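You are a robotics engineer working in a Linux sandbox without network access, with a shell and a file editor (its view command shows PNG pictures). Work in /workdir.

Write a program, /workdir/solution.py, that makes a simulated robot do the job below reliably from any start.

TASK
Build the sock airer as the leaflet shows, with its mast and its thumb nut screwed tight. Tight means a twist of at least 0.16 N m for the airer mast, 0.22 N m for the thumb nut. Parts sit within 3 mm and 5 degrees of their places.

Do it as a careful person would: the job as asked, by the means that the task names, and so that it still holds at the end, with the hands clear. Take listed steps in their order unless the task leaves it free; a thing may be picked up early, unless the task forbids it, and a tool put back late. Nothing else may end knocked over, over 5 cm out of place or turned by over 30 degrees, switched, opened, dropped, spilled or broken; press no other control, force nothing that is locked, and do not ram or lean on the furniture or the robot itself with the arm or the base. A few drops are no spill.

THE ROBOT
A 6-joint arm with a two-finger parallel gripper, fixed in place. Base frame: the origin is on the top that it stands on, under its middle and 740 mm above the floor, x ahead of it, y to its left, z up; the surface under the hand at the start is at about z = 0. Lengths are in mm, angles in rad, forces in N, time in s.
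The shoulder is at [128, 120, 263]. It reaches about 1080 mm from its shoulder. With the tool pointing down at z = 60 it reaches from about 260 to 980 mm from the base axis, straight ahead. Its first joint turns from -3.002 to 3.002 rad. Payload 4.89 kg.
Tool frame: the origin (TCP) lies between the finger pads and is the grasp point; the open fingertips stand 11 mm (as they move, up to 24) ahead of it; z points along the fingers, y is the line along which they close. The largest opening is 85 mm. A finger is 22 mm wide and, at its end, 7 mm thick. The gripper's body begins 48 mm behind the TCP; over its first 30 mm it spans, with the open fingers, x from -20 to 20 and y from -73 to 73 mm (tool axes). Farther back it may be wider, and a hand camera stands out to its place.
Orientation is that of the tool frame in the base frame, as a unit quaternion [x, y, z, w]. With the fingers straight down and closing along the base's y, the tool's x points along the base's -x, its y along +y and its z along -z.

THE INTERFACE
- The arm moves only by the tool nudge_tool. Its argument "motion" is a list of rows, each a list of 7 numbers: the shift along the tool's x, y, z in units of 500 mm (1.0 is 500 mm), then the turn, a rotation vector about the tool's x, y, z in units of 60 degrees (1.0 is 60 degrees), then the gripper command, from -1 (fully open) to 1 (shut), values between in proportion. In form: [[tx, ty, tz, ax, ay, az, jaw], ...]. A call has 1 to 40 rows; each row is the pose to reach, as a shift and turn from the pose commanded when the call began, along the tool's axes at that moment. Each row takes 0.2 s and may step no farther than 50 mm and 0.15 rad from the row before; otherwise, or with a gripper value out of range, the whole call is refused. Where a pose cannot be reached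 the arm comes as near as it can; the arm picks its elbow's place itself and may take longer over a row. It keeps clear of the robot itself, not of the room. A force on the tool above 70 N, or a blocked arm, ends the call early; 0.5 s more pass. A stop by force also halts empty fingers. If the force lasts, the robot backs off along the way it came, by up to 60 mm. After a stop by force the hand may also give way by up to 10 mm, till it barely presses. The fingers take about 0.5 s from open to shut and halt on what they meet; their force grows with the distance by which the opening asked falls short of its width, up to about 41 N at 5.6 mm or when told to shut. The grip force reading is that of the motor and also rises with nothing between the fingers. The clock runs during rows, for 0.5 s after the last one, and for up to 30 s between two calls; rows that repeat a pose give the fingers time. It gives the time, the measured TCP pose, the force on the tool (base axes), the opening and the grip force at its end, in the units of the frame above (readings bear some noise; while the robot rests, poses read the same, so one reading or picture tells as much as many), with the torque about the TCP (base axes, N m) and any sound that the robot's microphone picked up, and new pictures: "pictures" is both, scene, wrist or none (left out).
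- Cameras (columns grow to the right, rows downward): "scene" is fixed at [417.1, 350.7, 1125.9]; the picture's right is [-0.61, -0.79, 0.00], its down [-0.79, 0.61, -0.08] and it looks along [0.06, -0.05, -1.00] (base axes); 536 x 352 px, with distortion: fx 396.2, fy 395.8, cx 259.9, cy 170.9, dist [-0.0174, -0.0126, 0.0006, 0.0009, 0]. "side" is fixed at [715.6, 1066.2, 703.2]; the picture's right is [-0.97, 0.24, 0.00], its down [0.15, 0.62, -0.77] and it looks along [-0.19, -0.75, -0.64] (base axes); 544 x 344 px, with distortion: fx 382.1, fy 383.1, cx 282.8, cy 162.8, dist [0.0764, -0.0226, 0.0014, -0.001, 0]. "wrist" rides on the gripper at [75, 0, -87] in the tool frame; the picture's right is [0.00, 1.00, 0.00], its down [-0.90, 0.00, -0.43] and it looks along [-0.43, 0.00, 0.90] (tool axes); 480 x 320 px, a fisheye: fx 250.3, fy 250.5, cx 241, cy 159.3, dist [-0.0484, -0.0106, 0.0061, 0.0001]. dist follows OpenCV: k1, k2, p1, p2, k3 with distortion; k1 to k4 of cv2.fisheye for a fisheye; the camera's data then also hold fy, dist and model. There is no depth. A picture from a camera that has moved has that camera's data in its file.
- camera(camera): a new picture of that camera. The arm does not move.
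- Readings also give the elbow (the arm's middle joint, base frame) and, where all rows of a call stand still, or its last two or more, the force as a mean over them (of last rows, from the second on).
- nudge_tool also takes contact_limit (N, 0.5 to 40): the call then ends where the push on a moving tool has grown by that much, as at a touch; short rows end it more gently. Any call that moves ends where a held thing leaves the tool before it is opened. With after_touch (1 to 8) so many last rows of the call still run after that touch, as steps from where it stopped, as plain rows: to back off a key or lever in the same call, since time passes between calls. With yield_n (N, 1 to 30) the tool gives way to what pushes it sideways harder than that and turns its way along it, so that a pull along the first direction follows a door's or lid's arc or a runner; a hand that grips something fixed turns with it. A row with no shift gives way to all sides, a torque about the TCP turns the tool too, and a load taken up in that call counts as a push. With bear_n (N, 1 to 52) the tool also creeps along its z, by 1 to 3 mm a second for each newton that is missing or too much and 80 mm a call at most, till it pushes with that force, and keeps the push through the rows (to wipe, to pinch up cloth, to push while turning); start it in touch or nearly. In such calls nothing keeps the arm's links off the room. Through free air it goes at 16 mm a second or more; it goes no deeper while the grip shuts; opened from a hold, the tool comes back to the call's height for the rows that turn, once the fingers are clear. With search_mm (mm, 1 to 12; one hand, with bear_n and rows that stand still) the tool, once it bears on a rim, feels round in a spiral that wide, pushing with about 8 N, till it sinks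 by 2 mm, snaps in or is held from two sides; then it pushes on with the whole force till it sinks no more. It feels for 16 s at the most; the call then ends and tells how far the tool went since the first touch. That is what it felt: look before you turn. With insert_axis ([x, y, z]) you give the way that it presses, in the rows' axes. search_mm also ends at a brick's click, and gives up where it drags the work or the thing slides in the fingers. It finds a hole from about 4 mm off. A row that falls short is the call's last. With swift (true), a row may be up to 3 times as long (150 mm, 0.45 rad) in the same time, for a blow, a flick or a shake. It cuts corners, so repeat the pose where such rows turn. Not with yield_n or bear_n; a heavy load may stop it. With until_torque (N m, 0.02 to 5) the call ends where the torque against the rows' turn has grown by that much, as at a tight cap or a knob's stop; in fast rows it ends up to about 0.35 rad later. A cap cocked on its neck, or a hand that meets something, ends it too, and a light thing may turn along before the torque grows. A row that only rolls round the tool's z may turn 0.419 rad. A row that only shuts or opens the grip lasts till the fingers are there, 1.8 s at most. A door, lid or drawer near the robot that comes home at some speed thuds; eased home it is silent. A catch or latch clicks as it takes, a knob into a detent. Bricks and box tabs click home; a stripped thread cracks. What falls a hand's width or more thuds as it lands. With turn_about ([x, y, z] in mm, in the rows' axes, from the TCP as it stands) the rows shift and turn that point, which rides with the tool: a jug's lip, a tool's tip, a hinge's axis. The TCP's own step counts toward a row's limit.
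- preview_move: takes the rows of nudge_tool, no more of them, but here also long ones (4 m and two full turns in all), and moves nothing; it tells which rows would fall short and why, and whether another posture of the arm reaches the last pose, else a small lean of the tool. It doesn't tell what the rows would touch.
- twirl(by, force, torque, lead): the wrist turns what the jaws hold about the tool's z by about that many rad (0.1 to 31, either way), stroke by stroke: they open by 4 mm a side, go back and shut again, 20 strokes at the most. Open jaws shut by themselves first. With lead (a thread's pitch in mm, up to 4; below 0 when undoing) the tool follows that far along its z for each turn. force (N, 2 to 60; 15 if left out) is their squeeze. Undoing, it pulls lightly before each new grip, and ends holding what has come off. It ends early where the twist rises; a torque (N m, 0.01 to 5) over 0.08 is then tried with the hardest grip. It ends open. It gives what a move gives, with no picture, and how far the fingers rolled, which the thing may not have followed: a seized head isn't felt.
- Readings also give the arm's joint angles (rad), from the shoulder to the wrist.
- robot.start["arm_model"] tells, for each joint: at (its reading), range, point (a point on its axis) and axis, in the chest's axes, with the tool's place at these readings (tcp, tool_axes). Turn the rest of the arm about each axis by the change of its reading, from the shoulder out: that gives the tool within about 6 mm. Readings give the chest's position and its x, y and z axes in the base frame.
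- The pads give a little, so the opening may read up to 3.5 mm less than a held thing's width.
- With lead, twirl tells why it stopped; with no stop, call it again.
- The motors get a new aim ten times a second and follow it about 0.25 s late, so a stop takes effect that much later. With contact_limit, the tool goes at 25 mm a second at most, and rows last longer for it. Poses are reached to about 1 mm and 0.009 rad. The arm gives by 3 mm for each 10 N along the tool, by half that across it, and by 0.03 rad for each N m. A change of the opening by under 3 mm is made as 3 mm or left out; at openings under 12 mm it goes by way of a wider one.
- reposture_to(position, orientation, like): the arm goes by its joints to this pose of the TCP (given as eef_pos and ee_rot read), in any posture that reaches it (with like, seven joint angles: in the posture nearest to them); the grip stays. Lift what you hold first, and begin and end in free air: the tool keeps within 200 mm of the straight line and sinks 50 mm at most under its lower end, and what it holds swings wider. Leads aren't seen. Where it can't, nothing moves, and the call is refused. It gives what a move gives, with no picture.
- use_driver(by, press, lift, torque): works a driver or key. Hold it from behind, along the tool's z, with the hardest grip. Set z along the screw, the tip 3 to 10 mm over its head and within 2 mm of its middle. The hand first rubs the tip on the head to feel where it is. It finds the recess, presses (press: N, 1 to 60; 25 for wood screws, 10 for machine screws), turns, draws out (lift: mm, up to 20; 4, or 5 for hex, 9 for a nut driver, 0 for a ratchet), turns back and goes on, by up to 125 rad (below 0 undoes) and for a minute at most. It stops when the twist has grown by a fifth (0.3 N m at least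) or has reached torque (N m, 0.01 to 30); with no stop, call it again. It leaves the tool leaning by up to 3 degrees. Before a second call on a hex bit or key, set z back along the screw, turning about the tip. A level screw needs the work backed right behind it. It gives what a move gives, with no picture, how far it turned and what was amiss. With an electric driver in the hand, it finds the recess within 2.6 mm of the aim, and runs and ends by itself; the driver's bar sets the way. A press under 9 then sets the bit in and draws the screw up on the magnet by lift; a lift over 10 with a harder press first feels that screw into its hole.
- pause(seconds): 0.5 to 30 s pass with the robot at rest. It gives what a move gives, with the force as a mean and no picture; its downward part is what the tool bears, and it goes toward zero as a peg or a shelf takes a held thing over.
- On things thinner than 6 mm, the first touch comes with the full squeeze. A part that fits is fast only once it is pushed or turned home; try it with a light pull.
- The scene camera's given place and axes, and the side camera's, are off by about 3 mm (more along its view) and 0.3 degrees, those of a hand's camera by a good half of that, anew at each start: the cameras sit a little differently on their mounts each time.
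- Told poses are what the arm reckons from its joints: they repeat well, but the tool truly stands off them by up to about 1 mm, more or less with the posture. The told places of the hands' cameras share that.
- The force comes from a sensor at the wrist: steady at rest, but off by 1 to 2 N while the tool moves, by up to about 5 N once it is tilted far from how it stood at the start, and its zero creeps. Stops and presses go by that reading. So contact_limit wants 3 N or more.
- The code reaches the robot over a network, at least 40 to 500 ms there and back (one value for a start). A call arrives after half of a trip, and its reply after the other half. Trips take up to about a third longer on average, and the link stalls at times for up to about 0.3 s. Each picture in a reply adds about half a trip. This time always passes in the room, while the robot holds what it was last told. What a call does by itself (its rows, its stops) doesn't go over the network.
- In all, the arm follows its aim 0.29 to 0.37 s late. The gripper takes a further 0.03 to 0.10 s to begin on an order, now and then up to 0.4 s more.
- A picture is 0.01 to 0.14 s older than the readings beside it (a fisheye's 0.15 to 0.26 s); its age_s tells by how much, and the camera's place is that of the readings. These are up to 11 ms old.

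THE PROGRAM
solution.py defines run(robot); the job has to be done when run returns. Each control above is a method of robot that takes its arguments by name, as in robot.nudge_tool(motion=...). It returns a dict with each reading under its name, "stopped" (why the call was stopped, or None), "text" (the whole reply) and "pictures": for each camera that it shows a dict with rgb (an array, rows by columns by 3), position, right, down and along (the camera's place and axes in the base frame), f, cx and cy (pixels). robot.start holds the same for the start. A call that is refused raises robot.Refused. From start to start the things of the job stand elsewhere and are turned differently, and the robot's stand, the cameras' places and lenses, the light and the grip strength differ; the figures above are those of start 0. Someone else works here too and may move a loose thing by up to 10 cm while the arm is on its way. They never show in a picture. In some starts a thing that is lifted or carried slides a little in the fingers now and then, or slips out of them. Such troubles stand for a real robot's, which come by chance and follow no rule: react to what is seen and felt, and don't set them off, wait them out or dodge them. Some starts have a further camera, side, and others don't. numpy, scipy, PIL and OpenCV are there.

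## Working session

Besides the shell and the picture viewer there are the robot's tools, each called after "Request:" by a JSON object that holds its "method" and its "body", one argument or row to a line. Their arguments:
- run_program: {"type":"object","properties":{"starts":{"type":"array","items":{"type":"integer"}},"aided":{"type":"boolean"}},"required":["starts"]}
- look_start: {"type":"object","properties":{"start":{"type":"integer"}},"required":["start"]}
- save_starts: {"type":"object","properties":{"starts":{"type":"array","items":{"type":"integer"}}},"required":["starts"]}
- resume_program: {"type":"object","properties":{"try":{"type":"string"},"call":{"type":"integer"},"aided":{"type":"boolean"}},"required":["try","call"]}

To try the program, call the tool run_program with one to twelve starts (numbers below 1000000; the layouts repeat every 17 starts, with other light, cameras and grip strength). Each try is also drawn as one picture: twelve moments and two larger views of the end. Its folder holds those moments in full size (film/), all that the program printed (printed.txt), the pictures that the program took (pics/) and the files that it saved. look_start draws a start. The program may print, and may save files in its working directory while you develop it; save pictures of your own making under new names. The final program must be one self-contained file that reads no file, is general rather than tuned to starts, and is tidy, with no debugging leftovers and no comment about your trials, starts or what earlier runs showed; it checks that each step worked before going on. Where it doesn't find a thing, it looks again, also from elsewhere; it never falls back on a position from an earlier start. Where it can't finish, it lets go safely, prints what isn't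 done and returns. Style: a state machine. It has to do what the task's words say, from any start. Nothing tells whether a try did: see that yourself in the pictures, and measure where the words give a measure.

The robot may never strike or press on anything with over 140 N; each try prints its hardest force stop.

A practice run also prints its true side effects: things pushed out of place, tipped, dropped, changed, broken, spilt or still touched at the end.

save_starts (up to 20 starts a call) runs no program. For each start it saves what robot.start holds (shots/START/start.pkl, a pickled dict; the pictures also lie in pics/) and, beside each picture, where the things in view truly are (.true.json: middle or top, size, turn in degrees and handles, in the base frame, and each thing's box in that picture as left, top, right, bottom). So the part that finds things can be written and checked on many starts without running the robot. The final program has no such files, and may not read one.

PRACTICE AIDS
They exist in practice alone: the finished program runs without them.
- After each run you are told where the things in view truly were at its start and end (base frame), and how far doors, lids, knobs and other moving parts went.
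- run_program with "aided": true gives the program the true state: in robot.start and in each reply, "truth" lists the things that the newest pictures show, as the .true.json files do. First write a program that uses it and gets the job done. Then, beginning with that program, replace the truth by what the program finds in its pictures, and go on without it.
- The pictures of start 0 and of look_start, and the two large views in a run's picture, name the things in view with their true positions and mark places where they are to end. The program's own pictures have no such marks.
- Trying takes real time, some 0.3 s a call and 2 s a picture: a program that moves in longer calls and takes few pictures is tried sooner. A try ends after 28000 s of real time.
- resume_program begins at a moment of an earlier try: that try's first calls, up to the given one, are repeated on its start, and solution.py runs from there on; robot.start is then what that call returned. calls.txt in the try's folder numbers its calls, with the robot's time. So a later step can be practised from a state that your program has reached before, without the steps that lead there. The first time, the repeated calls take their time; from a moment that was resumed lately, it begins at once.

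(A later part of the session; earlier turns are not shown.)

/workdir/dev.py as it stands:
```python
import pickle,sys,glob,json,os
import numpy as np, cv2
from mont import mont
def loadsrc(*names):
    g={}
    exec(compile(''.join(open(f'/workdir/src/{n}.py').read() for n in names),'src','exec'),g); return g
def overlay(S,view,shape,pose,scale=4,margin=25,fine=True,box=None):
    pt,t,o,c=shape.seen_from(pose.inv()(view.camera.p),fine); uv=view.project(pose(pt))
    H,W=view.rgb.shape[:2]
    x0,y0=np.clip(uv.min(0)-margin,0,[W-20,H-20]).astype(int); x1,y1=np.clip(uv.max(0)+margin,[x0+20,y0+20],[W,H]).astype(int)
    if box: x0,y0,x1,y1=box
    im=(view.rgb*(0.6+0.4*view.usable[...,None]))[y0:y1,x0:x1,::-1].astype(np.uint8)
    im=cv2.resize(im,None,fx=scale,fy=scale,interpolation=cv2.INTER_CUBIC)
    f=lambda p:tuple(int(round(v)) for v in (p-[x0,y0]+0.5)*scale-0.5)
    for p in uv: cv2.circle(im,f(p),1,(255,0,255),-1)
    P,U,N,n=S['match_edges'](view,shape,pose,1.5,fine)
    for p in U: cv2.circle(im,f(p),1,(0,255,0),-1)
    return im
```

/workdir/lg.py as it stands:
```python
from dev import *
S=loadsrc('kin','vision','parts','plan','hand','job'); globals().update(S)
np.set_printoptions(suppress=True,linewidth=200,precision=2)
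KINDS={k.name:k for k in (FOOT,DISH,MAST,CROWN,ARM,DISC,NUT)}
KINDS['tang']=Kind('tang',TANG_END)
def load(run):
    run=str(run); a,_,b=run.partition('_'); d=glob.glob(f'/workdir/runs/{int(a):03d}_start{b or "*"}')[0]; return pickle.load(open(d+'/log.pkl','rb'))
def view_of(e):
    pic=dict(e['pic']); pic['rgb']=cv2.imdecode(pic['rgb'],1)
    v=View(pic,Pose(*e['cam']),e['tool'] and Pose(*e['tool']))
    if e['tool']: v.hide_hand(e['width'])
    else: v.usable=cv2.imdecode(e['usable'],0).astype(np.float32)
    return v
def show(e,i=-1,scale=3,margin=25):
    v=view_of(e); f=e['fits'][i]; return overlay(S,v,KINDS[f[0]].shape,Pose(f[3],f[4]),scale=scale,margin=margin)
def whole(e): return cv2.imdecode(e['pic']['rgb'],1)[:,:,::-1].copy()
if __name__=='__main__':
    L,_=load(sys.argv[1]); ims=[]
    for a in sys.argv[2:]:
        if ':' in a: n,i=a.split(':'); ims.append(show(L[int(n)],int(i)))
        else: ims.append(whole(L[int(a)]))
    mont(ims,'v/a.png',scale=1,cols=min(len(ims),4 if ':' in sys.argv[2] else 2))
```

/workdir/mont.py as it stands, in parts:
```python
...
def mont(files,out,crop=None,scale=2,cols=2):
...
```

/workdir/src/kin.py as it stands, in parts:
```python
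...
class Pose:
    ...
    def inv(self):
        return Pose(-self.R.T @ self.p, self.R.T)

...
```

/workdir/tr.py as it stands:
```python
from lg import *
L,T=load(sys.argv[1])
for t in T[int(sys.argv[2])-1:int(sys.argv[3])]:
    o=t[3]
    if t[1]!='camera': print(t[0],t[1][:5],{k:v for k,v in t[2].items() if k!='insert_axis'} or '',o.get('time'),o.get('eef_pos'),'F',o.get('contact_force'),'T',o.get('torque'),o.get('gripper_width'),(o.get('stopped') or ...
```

View /workdir/v/a.png

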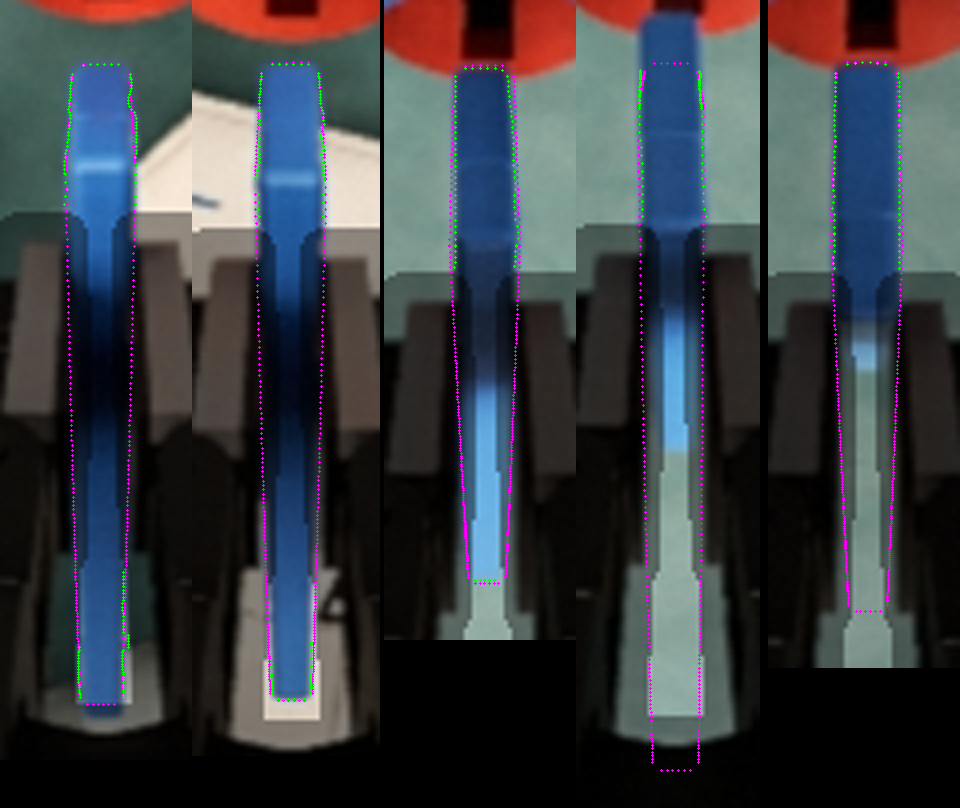

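```bash
cd /workdir && python3 tr.py 26_0 201 210; python3 tr.py 26_0 181 190; python3 - <<'E'
from lg import *
for run in ('26_0','26_5','26_13','24'):
    L,_=load(run); print(run)
    for i,e in enumerate(L):
        if e['state'] in('AIM','SET_ASIDE') and e['truth']:
            v=view_of(e); T=[t for t in e['truth'] if t['name'].endswith(e['part'])]
            if not T: continue
            t=min(T,key=lambda t:np.linalg.norm(v.tool.p-t['centre'])); print('  ',i,e['part'],'tilt',t['tilt'],'tool tilt %.0f'%np.degrees(np.arccos(-v.tool.R[2,2])),'centre in tool',v.tool.inv()(t['centre']).round(0),'top-tcp %.0f'%(t['foot_top_z'][1]-v.tool.p[2]),'w',e['width'])
E
```

```text
202 nudge  478.9 [812.5, 415.0, 146.1] F [-0.4, -0.3, -0.3] T [0.04, -0.04, -0.01] 25.5  
204 nudge  480.8 [820.2, 419.7, 145.5] F [-0.8, -0.4, 0.0] T [0.06, -0.11, -0.02] 25.5  mean force: [-0.63, -0.29, -0.03]
205 nudge {'contact_limit': 5.0} 484.8 [821.1, 418.8, 70.6] F [-0.3, -0.3, -0.3] T [0.07, -0.01, -0.01] 25.5  
207 nudge {'contact_limit': 5.0} 486.2 [821.8, 418.2, 66.1] F [-0.4, 0.3, 0.0] T [-0.04, -0.05, 0.0] 25.5  
208 nudge  487.6 [821.8, 418.3, 66.2] F [-0.2, -0.6, 0.6] T [0.09, -0.05, -0.01] 7.9  mean force: [-0.45, -0.2, 0.53]
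209 nudge  489.2 [821.8, 418.7, 146.0] F [-0.3, 0.0, -1.3] T [0.02, -0.02, -0.01] 7.9  
210 nudge  496.8 [571.7, 215.6, 261.0] F [0.1, -0.3, -0.9] T [0.04, 0.04, -0.02] 7.9  
182 nudge  446.1 [788.6, 389.6, 145.5] F [-0.7, -0.1, -0.8] T [0.02, -0.08, -0.02] 25.5  
184 nudge  448.0 [790.8, 389.1, 145.7] F [-0.4, -0.5, -0.2] T [0.07, -0.06, -0.01] 25.5  mean force: [-0.52, -0.4, -0.1]
185 nudge {'contact_limit': 5.0} 452.0 [791.9, 389.9, 70.4] F [-0.7, -0.3, -0.3] T [0.06, -0.09, -0.02] 25.5  
187 nudge {'contact_limit': 5.0} 453.5 [791.0, 389.1, 66.5] F [0.0, 0.0, -0.1] T [0.0, 0.03, -0.02] 25.5  
188 nudge  454.9 [791.3, 389.0, 65.8] F [-0.1, 0.2, 0.7] T [-0.01, -0.04, 0.02] 7.9  mean force: [-0.25, 0.06, 0.49]
189 nudge  456.4 [791.5, 388.9, 146.2] F [-0.4, 0.1, -0.7] T [0.0, -0.02, -0.02] 7.9  
190 nudge  461.4 [571.6, 106.2, 263.3] F [-0.3, 0.1, -0.1] T [0.0, -0.05, -0.01] 7.9  
26_0
   13 dish tilt 0 tool tilt nan centre in tool [-0. -0. 18.] top-tcp -7 w 40.7
   17 mast tilt 41 tool tilt 28 centre in tool [-20.   0.   5.] top-tcp 91 w 18.0
   24 crown tilt 17 tool tilt 12 centre in tool [-2.  0. 15.] top-tcp 4 w 58.1
   28 arm tilt 1 tool tilt 1 centre in tool [-31.   0.  32.] top-tcp -11 w 7.9
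   32 arm tilt 0 tool tilt nan centre in tool [-33.   0.  33.] top-tcp -12 w 7.9
   36 arm tilt 1 tool tilt 1 centre in tool [-31.   0.  32.] top-tcp -11 w 7.9
   40 arm tilt 4 tool tilt 1 centre in tool [-30.   0.  35.] top-tcp -11 w 7.9
   44 arm tilt 2 tool tilt 1 centre in tool [-32.   0.  32.] top-tcp -11 w 7.9
   48 arm tilt 24 tool tilt 2 centre in tool [-23.  -0.  57.] top-tcp -14 w 7.9
   49 arm tilt 36 tool tilt 1 centre in tool [-17.   0.  62.] top-tcp -10 w 7.9
   50 arm tilt 53 tool tilt 1 centre in tool [-4. -0. 67.] top-tcp -8 w 7.9
26_5
   13 dish tilt 1 tool tilt 1 centre in tool [-0. -1. 18.] top-tcp -6 w 41.6
   17 mast tilt 43 tool tilt 28 centre in tool [-21.  -0.   4.] top-tcp 91 w 17.6
   24 crown tilt 6 tool tilt 4 centre in tool [-0. -0. 14.] top-tcp 2 w 58.0
   28 disc tilt 0 tool tilt 8 centre in tool [-1. -0. 20.] top-tcp -16 w 54.0
   31 arm tilt 1 tool tilt 1 centre in tool [-33.   0.  32.] top-tcp -11 w 8.0
   35 arm tilt 1 tool tilt 1 centre in tool [-32.  -1.  33.] top-tcp -12 w 8.0
   39 arm tilt 2 tool tilt 2 centre in tool [-32.  -0.  32.] top-tcp -12 w 8.0
   43 arm tilt 1 tool tilt 1 centre in tool [-30.  -0.  33.] top-tcp -12 w 8.0
   47 arm tilt 1 tool tilt 2 centre in tool [-31.   0.  32.] top-tcp -11 w 8.0
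   51 arm tilt 2 tool tilt 1 centre in tool [-32.  -0.  32.] top-tcp -11 w 8.0
   55 disc tilt 5 tool tilt 3 centre in tool [-0. -1. 20.] top-tcp -13 w 52.7
   59 nut tilt 1 tool tilt 1 centre in tool [ 0.  1. 14.] top-tcp -1 w 33.6
26_13
   13 dish tilt 0 tool tilt 1 centre in tool [ 1.  0. 18.] top-tcp -7 w 42.0
   19 mast tilt 97 tool tilt 13 centre in tool [ 6.  0. 14.] top-tcp 17 w 18.0
   22 mast tilt 59 tool tilt 40 centre in tool [-8. -0. 13.] top-tcp 63 w 17.6
   30 crown tilt 1 tool tilt 0 centre in tool [ 0. -1. 11.] top-tcp 2 w 58.0
   34 arm tilt 0 tool tilt 0 centre in tool [-32.  -0.  32.] top-tcp -12 w 8.0
   38 arm tilt 1 tool tilt 1 centre in tool [-32.  -1.  32.] top-tcp -11 w 8.0
   42 arm tilt 1 tool tilt 1 centre in tool [-31.  -0.  32.] top-tcp -11 w 8.0
   46 arm tilt 1 tool tilt 1 centre in tool [-32.  -1.  33.] top-tcp -12 w 8.0
   50 arm tilt 1 tool tilt 1 centre in tool [-32.  -1.  32.] top-tcp -11 w 8.0
   54 arm tilt 3 tool tilt 1 centre in tool [-28.   0.  32.] top-tcp -9 w 8.0
   55 arm tilt 5 tool tilt 1 centre in tool [-25.  -0.  36.] top-tcp -10 w 8.0
   59 arm tilt 1 tool tilt 1 centre in tool [-32.   0.  32.] top-tcp -11 w 8.0
   63 disc tilt 1 tool tilt 1 centre in tool [-1.  0. 19.] top-tcp -14 w 52.4
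   67 nut tilt 0 tool tilt 1 centre in tool [-2.  0. 15.] top-tcp -2 w 33.6
24
   13 dish tilt 0 tool tilt 1 centre in tool [ 1. -0. 17.] top-tcp -6 w 41.6
   17 mast tilt 44 tool tilt 28 centre in tool [-34.   1.   4.] top-tcp 97 w 18.1
   22 crown tilt 1 tool tilt 1 centre in tool [-1. -1. 13.] top-tcp 0 w 57.5
   28 arm tilt 0 tool tilt 1 centre in tool [-27.   0.  33.] top-tcp -12 w 8.1
   36 arm tilt 1 tool tilt nan centre in tool [-29.  -0.  34.] top-tcp -13 w 8.1
   42 arm tilt 1 tool tilt 1 centre in tool [-26.   1.  32.] top-tcp -11 w 8.1
   46 arm tilt 1 tool tilt 1 centre in tool [-28.  -1.  32.] top-tcp -11 w 8.1
   54 arm tilt 1 tool tilt 1 centre in tool [-27.  -1.  33.] top-tcp -11 w 8.1
   58 arm tilt 1 tool tilt 0 centre in tool [-27.   1.  31.] top-tcp -10 w 8.1
   62 disc tilt 1 tool tilt 0 centre in tool [-0. -0. 18.] top-tcp -14 w 52.1
   66 nut tilt 2 tool tilt 4 centre in tool [-2. -0. 18.] top-tcp -5 w 34.0
   67 nut tilt 6 tool tilt 4 centre in tool [-3.  0. 22.] top-tcp -7 w 34.0
   68 nut tilt 6 tool tilt 4 centre in tool [-3. -0. 22.] top-tcp -7 w 34.0
   69 nut tilt 8 tool tilt 4 centre in tool [-3. -1. 26.] top-tcp -10 w 33.2<stdin>:8: RuntimeWarning: invalid value encountered in arccos
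```

```bash
cd /workdir && ls runs/026_start5/film | head -20; python3 - <<'E'
from lg import *
ims=[]
L,_=load('26_0')
for i in (8,10,52,53):
    ims.append(whole(L[i]))
L,_=load('26_13'); print([(i,e['state'],e['part']) for i,e in enumerate(L) if i>55])
a=cv2.resize(ims[0][0:130,40:170],None,fx=4,fy=4,interpolation=cv2.INTER_CUBIC)
b=cv2.resize(ims[2][20:200,130:350],None,fx=3,fy=3,interpolation=cv2.INTER_CUBIC)
mont([a,b],'v/a.png',scale=1,cols=2)
E
```

```text
00_0s.png
01_24s.png
02_50s.png
03_72s.png
04_98s.png
05_128s.png
06_262s.png
07_324s.png
08_404s.png
09_500s.png
10_618s.png
11_803s.png
[(56, 'CHECK', 'arm'), (57, 'LOOK', 'arm'), (58, 'GRASP', 'arm'), (59, 'AIM', 'arm'), (60, 'CHECK', 'arm'), (61, 'LOOK', 'disc'), (62, 'GRASP', 'disc'), (63, 'AIM', 'disc'), (64, 'CHECK', 'disc'), (65, 'LOOK', 'nut'), (66, 'GRASP', 'nut'), (67, 'AIM', 'nut'), (68, 'CHECK', 'nut'), (69, 'SCREW', 'nut'), (70, 'SCREW', 'nut'), (71, 'SCREW', 'nut')]
```

View /workdir/v/a.png

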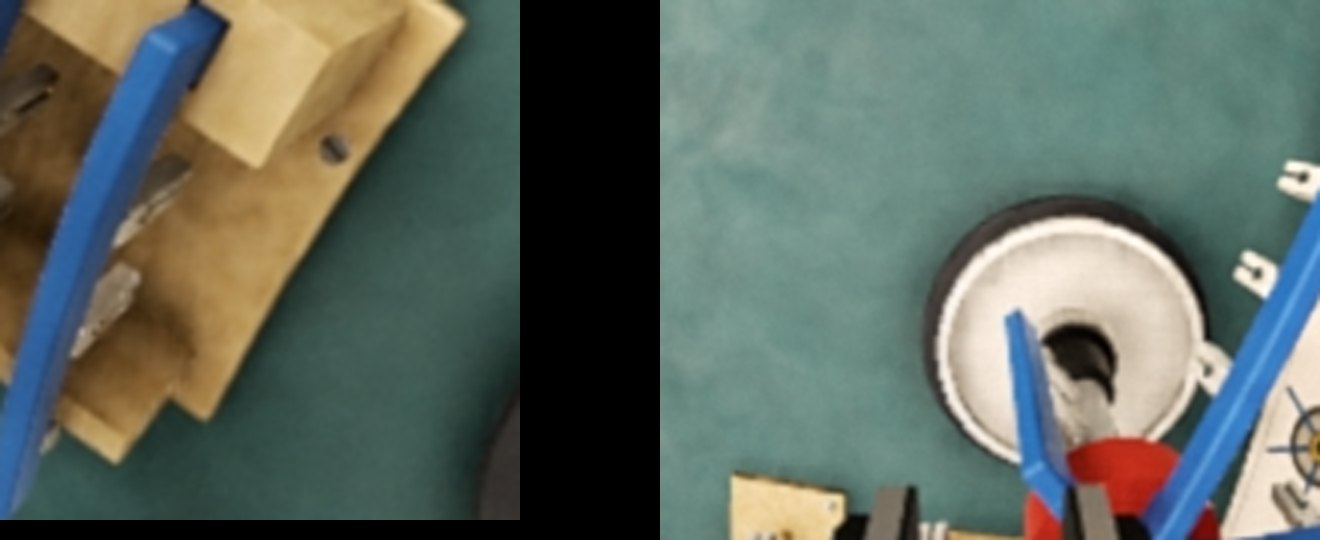

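```bash
cd /workdir && cat build.sh && wc -l src/*.py && cat src/job.py
```

```text
#!/bin/bash
cd /workdir
cat src/kin.py src/vision.py src/parts.py src/plan.py src/hand.py src/job.py > solution.py
[ "$1" = debug ] && cat src/debug.py >> solution.py
python3 -c "import solution" && wc -l solution.py
   66 src/debug.py
  118 src/hand.py
  429 src/job.py
  152 src/kin.py
  223 src/parts.py
  292 src/plan.py
  326 src/vision.py
   52 src/x_arm.py
    1 src/x_model.py
   13 src/x_util.py
 1672 total


# ---------------------------------------------------------------- the job

@dataclass
class Fitting:
    """How a part goes on: heights of its origin when set down and of the rim that it has to pass,
    the force and width with which it is felt in, and how far the hand stands back to see past it."""
    height: float
    rim: float
    force: float
    width: float
    peek: float = 0.0


@dataclass
class Thread:
    """How a part is screwed on: the TCP's height over its origin, and the twist to give it, in N m."""
    hold: float
    opening: float
    torque: float


FITTINGS = {DISH: Fitting(SEAT[DISH], STUD_TOP, 6, 3, 35), MAST: Fitting(42, STUD_TOP, 8, 4),
            CROWN: Fitting(SEAT[CROWN], MAST_TOP, 6, 3), ARM: Fitting(SEAT[ARM], SEAT[ARM] + TANG, 4, 2, 15),
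            DISC: Fitting(SEAT[DISC], MAST_TOP, 5, 3), NUT: Fitting(226, MAST_TOP, 6, 3)}
THREADS = {MAST: Thread(144, 40, 0.24), NUT: Thread(28, 48, 0.3)}
AWKWARD, PATIENCE = 4.0, 9


State = Enum("State", "SURVEY CALIBRATE CHOOSE SEEK LOOK GRASP SET_ASIDE AIM INSERT RELEASE CHECK SCREW "
                      "RECOVER GIVE_UP DONE")


class Missing(Trouble):
    """A part is not where it was."""

    def __init__(self, part):
        super().__init__(f"the {part.kind.name} is not where it was")
        self.part = part


class Job:
    """The state machine. Each state is the method of its name and gives the next state."""

    def __init__(self, robot):
        self.robot, self.hand = robot, Hand(robot)
        self.room = Room(self.hand.kinematics)
        self.part, self.missing = self.room.foot, None
        self.grip, self.seat, self.aside = None, None, False
        self.shunned, self.moved_aside, self.refuted = [], set(), []

    def run(self):
        state = State.SURVEY
        while state is not State.DONE:
            try:
                state = getattr(self, state.name.lower())()
            except (Trouble, self.robot.Refused) as trouble:
                print(f"{state.name.lower()}, {self.part.kind.name}: {trouble}")
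                self.part.troubles += 1
                if isinstance(trouble, (Missing, Slipped)):
                    self.missing = getattr(trouble, "part", self.part)
                state = (State.DONE if state is State.GIVE_UP else
                         State.RECOVER if self.part.troubles < PATIENCE else State.GIVE_UP)

    # ------------------------------------------------------------ moving and looking

    def space(self, opening=None):
        if self.hand.holding:
            return self.room.space(self.part.kind.width, self.part, self.grip.pose.inv())
        return self.room.space(opening or self.hand.opening)

    def go(self, goal, opening=None):
        """Takes the hand to a pose by a clear way."""
        route = self.space(opening).route(self.hand.pose, goal)
        if route is None:
            raise Trouble("there is no clear way")
        if opening and not self.hand.holding:
            self.hand.opening = opening
        self.hand.move(*route)

    def rise(self):
        self.hand.move(self.space().way_up(self.hand.pose, SKY)[1])

    def over(self, point, height, leans=(0.0,), yaws=YAWS):
        """The easiest pose that points the hand at a place from a height."""
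        space, poses = self.space(), [pointing_down(yaw, lean) for lean in leans for yaw in yaws]
        poses = [Pose(point - R[:, 2] * (height - point[2]) / -R[2, 2], R) for R in poses]
        return min(poses, key=lambda pose: space.cost(pose, 3) + 0.1 * pose.gap(self.hand.pose)[1])

    def lookouts(self):
        """Poses high over the work, on the line from the robot to where the scene camera looks."""
        camera, origin = told_camera(self.robot.start["pictures"]["scene"]), self.hand.kinematics.origin
        way = bearing(camera.p - camera.R[:, 2] * camera.p[2] / camera.R[2, 2] - origin)
        return [Pose(origin + reach * heading(way), pointing_down(way + side * math.pi / 2)).at_height(SKY)
                for reach, side in ((430, 1), (430, -1), (720, -1), (720, 1))]

    def unhidden(self, view, part):
        """A view without the load, and without what stands higher than a part."""
        bodies = [other.pose(other.kind.points) for other in self.room.others(part)
                  if other.pose.p[2] > part.pose.p[2] + 9 and not (self.hand.holding and other is self.part)]
        if self.hand.holding and part is not self.part:
            bodies.append((self.hand.pose @ self.grip.pose.inv())(self.part.kind.points))
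        return view.without(bodies)

    def sightings(self, views, part, spotter=None):
        """Where some views suggest that a part lies, the likeliest first, leaving out what is accounted for."""
        fixed, others = columns(STAND + self.room.backdrop), self.room.others(part)
        found = [(score - np.linalg.norm(pose.p - view.camera.p) / 3000, Part(part.kind, pose))
                 for view in views for score, pose in (spotter or spot)(view, part.kind)]
        return [self.room.rested(seen) for _, seen in sorted(found, key=lambda pair: -pair[0])
                if distances(fixed, seen.middle[None]).min() > 0
                and not any(other.covers(seen.middle) for other in others if not other.pose.p[2] > 100)]

    def recognise(self, part, view):
        """Measures a loose part in a close view, where it was or wherever else that view shows it."""
        clear = self.unhidden(view, part)
        fit = fit_loose(clear, part.kind, part.pose)
        if not fit.good():
            fits = [fit_loose(clear, part.kind, guess) for guess in self.sightings([view], part)[:3]]
            fit = best_fit([fit] + fits)
        if not fit.good():
            raise Missing(part)
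        shift, part.pose = fit.pose.gap(part.pose)[0], fit.pose
        return shift

    def measure_airer(self, view):
        foot = self.room.foot
        fit = fit_shape(self.unhidden(view, foot), FOOT.shape, foot.pose, (15, 15, 0, 0, 0, 0))
        if not fit.good(0.45):
            raise Missing(foot)
        self.room.move_airer(fit.pose.p)

    def measure_crown(self, view):
        crown = self.room.crown
        shape = crown_shape(tuple(self.room.open_pockets()))
        fit = fit_shape(self.unhidden(view, crown), shape, crown.pose, (3, 3, 0.5, 0.03, 0.03, 0.15), NEAR,
                        crown.pose.shifted(12 * UP))
        if not fit.good(0.4):
            raise Trouble("the crown is not seen on the mast")
        self.room.move_crown(fit.pose)

    def measure_load(self, view):
        fit = fit_held(view, self.part.kind, view.tool @ self.grip.pose.inv())
        if not fit.good(0.4):
            raise Trouble("it is not seen in the fingers")
        self.grip = replace(self.grip, pose=fit.pose.inv() @ view.tool)

    def see_seated(self, part, play):
        """Measures a part on the airer, from other sides if it does not show from here."""
        for attempt in range(3):
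            if attempt:
                yaw = bearing(self.hand.pose.R[:, 0]) + 2
                self.go(self.over(part.middle, part.pose.p[2] + part.kind.height + 70, yaws=(yaw, yaw + 0.5)))
            view = self.hand.wrist_view()
            fit = fit_seated(self.unhidden(view, part), part.kind, part.pose, play)
            if fit.good(0.45):
                return fit
        part.fitted = False
        raise Missing(part)

    # ------------------------------------------------------------ where parts go

    def seats(self, part):
        """The poses that a part may be set down in, each with a cost."""
        axis = self.room.foot.pose.at_height(FITTINGS[part.kind].height).p
        if part.kind is ARM:
            return self.room.pocket_seats()
        if part.kind is CROWN:
            blind = self.hand.kinematics.swivel(axis)
            return [(0, Pose(axis, turn((blind + pocket_angle(i + 0.5)) * UP))) for i in range(POCKETS)]
        return [(0, Pose(axis, turn(yaw * UP))) for yaw in YAWS]

    def plan_grasp(self):
        """Picks the grasp, and decides whether the part has to be laid down elsewhere first."""
        part, room, near = self.part, self.room, self.hand.pose
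        cost, grasp = (BLOCKED, None) if self.aside else room.best_grasp(part, self.seats(part), near, self.shunned)
        if cost > AWKWARD and part.kind is not ARM and (self.aside or part not in self.moved_aside):
            other_cost, other = room.best_grasp(part, room.resting_places(part), near, self.shunned)
            if other_cost < cost - 2:
                self.aside, grasp = True, other
        self.grip = grasp

    def height_over_seat(self):
        return (self.hand.pose @ self.grip.pose.inv()).p[2] - self.seat.p[2]

    # ------------------------------------------------------------ the states

    def survey(self):
        """Finds the kit and what stands round it."""
        hand, room, origin = self.hand, self.room, self.hand.kinematics.origin
        hand.move(Pose(origin + 430 * heading(bearing(hand.pose.p - origin)), hand.pose.R).at_height(SKY))
        views = [hand.scene_view()]
        for lookout in self.lookouts():
            self.go(lookout, FULL_OPENING)
            views.append(hand.wrist_view())
        views.append(hand.scene_view())
        for part in room.parts:
            part.pose = None
        for part in sorted(room.parts, key=lambda part: (part.kind is not ARM, part.kind is NUT)):
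            found = self.sightings(views, part, spot_racked if part.kind is ARM else spot)
            if found:
                part.pose = found[0]
            elif part.kind in (ARM, FOOT):
                raise Trouble(f"no {part.kind.name} was found")
            if part is room.of_kind(ARM)[-1]:
                room.furnish(views)
        return State.CALIBRATE

    def calibrate(self):
        """Finds how the hand's camera sits, from views of the foot from several sides."""
        foot, views = self.room.foot, []
        ahead = self.hand.kinematics.swivel(foot.pose.p)
        for yaw, lean, height in ((1.0, 0, 130), (2.1, -0.3, 200), (3.1, 0.35, 120), (4.2, -0.2, 100), (5.3, 0, 180)):
            pose = self.over(foot.pose.p, height, [lean], [ahead + yaw])
            self.go(pose if self.space().cost(pose, 2) < 2 else self.over(foot.pose.p, height + 30), FULL_OPENING)
            views.append(self.hand.wrist_view())
        places = [fit_shape(view, FOOT.shape, foot.pose, (15, 15, 0, 0, 0, 0)).pose.p for view in views]
        correction, fit = fit_mount(views, FOOT.shape, Pose(np.median(places, 0)))
        if not fit.good(0.7):
            raise Missing(foot)
        self.hand.mount = self.hand.mount @ correction
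        self.room.move_airer(fit.pose.p)
        return State.CHOOSE

    def choose(self):
        """Takes up the next part in the leaflet's order."""
        room = self.room
        loose = [part for part in room.parts if not part.fitted]
        if not loose:
            self.rise()
            return State.DONE
        self.part, self.aside, self.shunned, self.refuted = loose[0], False, [], []
        if self.part.kind is ARM:
            self.part = min((part for part in loose if part.kind is ARM),
                            key=lambda part: np.linalg.norm(part.middle - room.foot.pose.p))
            for later in loose:
                if len(room.open_pockets()) == POCKETS and later.kind is not ARM and later.pose is not None \
                        and later not in self.moved_aside and room.cost_under_arms(later) > AWKWARD:
                    self.part, self.aside = later, True
        self.missing = self.part if self.part.pose is None else None
        return State.SEEK if self.missing else State.LOOK

    def seek(self):
        """Looks for a missing part, from one lookout after another."""
        part, hand = self.missing, self.hand
        if part.pose is not None:
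            self.refuted.append(part.middle)
        lookouts = self.lookouts()
        for index in hand.random.permutation(len(lookouts)):
            self.go(lookouts[index], FULL_OPENING)
            views = [hand.scene_view()] + ([] if hand.holding else [hand.wrist_view()])
            for pose in self.sightings(views, part):
                middle = Part(part.kind, pose).middle
                if sum(np.linalg.norm(middle - old) < 20 for old in self.refuted) < 2:
                    if part is self.room.foot:
                        self.room.move_airer(pose.p)
                    part.pose, self.missing = pose, None
                    return self.resume()
        raise Trouble(f"the {part.kind.name} is nowhere to be seen")

    def look(self):
        """Measures the part from above, from over its likely grasp if it has one."""
        part = self.part
        self.plan_grasp()
        if self.grip:
            self.go(backed(part.pose @ self.grip.pose, HOVER), self.grip.opening)
        else:
            self.go(self.over(part.middle, 150, (0, 0.5, -0.5)), FULL_OPENING)
        if self.recognise(part, self.hand.wrist_view()) > 25:
            raise Trouble("it has moved")
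        return State.GRASP

    def grasp(self):
        """Takes the part, after a last look at it between the open fingers."""
        hand, part = self.hand, self.part
        self.plan_grasp()
        if self.grip is None:
            raise Trouble("there is no room to take it")
        tool = part.pose @ self.grip.pose
        self.go(backed(tool, HOVER), self.grip.opening)
        blocked = hand.touch(backed(tool, 4))
        if self.recognise(part, hand.wrist_view()) > 4:
            raise Trouble("it has moved")
        tool = part.pose @ self.grip.pose
        if not blocked and hand.touch(tool):
            hand.move(backed(hand.pose, 1))
        if hand.pose.gap(tool)[0] > 3.5 or not hand.shut_on(part.kind.width):
            self.shunned.append(self.grip)
            raise Trouble("the fingers did not get round it")
        lifted = hand.pose.shifted(LIFT * UP)
        hand.move(lifted, backed(lifted, HOVER - LIFT))
        return State.SET_ASIDE if self.aside else State.AIM

    def set_aside(self):
        """Lays the part down where it is easy to take."""
        hand, part = self.hand, self.part
        self.measure_load(hand.wrist_view())
        self.seat = self.room.best_seat(part, self.grip, self.room.resting_places(part))[1]
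        if self.seat is None:
            raise Trouble("there is no room to lay it down")
        tool = self.seat @ self.grip.pose
        self.go(tool.shifted(HOVER * UP))
        hand.touch(tool.shifted(-2 * UP), 4)
        if self.height_over_seat() > 3:
            raise Trouble("something is in the way")
        hand.open_to(self.grip.opening)
        part.pose = self.seat
        self.moved_aside.add(part)
        hand.move(backed(hand.pose, HOVER))
        return State.CHOOSE

    def aim(self):
        """Brings the part over the airer, and measures both in one picture."""
        part, fitting = self.part, FITTINGS[self.part.kind]
        seat = self.room.best_seat(part, self.grip, self.seats(part))[1]
        if seat is None:
            raise Trouble("its seat cannot be reached")
        hover = seat.at_height(fitting.rim + 25) @ self.grip.pose
        upright = Pose(hover.p, turn(shortest_turn(hover.R[:, 2], -UP)) @ hover.R)
        self.go(hover.toward(upright, 0.6) @ Pose(-fitting.peek * EX))
        view = self.hand.wrist_view()
        self.measure_load(view)
        self.measure_airer(view)
        if part.kind is ARM:
            self.measure_crown(view)
        self.seat = self.room.best_seat(part, self.grip, [(cost + option.gap(seat)[1], option)
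                                                          for cost, option in self.seats(part)])[1]
        return State.INSERT

    def insert(self):
        """Lowers the part onto its seat, feeling for the way where it lands on a rim."""
        hand, fitting = self.hand, FITTINGS[self.part.kind]
        home, lead, up = self.seat @ self.grip.pose, self.grip.pose.inv().p, self.seat.R[:, 2]
        over_rim = home.shifted((fitting.rim - fitting.height + 2) * up)
        self.go(over_rim.shifted(20 * UP))
        for _ in range(3 if self.part.kind is ARM else 1):
            hand.settle(over_rim, lead, 0.25 if self.part.kind is ARM else 0.5)
            landed = hand.touch(home.shifted(-4 * up), 4)
            if self.height_over_seat() < fitting.rim - fitting.height - 3:
                break
            if self.part.kind is ARM:
                hand.move(hand.pose.shifted(2 * up))
        if not landed:
            raise Trouble("it met no seat")
        for _ in range(3):
            before = self.height_over_seat()
            if before < 1.5:
                break
            hand.search(-up, fitting.force, fitting.width)
            if self.height_over_seat() > before - 1.5:
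                break
        if self.height_over_seat() > 2:
            raise Trouble(f"it stays {self.height_over_seat():.0f} mm over its seat")
        return State.RELEASE

    def release(self):
        hand, part = self.hand, self.part
        hand.open_to(self.grip.opening)
        self.room.build_in(part, self.seat)
        hand.move(backed(hand.pose, 50))
        return State.CHECK

    def check(self):
        """Sees that the part sits where it was put."""
        part = self.part
        fit = self.see_seated(part, 3.0)
        offset, tilt = fit.pose.gap(part.pose)
        if part.kind is CROWN:
            self.room.move_crown(fit.pose)
        if offset > 6 or fit.pose.R[2, 2] < math.cos(0.2):
            part.pose, part.fitted = fit.pose, False
            raise Trouble("it has not stayed in its seat")
        return State.SCREW if part.kind in THREADS else State.CHOOSE

    def screw(self):
        """Turns the mast or the nut from above till it is tight."""
        hand, part, thread = self.hand, self.part, THREADS[self.part.kind]
        self.go(self.over(self.room.foot.pose.p, MAST_TOP + 60), thread.opening)
        self.measure_airer(hand.wrist_view())
        tool = Pose(self.room.foot.pose.p, hand.pose.R).at_height(part.pose.p[2] + thread.hold)
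        hand.move(tool.at_height(hand.pose.p[2]))
        if hand.touch(tool):
            raise Trouble("the fingers did not get round it")
        hand.settle(tool, np.zeros(3), 0.4)
        for _ in range(5):
            rolled, tight = hand.twirl(31, thread.torque)
            part.pose = part.pose.at_height(max(part.pose.p[2] - PITCH * rolled / (2 * math.pi), SEAT[part.kind]))
            if tight:
                break
        hand.open_to(thread.opening)
        hand.move(hand.pose.at_height(MAST_TOP + 60))
        if not tight:
            raise Trouble("it does not become tight")
        self.measure_airer(hand.wrist_view())
        standing = self.see_seated(part, 0.3).pose.p[2] - SEAT[part.kind]
        if standing > 3.5:
            raise Trouble(f"it is tight {standing:.0f} mm over its seat")
        part.pose = part.pose.at_height(SEAT[part.kind])
        return State.CHOOSE

    def recover(self):
        """Gets the hand clear after a trouble."""
        hand = self.hand
        if not hand.holding:
            hand.open_to(max(hand.opening, self.grip.opening if self.grip else FULL_OPENING))
        self.hand.move(self.space().way_up(hand.pose, min(hand.pose.p[2] + HOVER, SKY))[1])
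        return State.SEEK if self.missing else self.resume()

    def resume(self):
        """The state that carries the work on."""
        if self.part is self.room.foot:
            return State.CALIBRATE if self.room.fixtures and self.part.pose else State.SURVEY
        if self.hand.holding:
            return State.SET_ASIDE if self.aside else State.AIM
        if self.part.fitted:
            return State.SCREW if self.part.kind in THREADS else State.CHOOSE
        return State.LOOK

    def give_up(self):
        print("not done:", ", ".join(part.kind.name for part in self.room.parts if not part.fitted))
        if self.hand.holding:
            self.set_aside()
        self.rise()
        return State.DONE


def run(robot):
    Job(robot).run()
```

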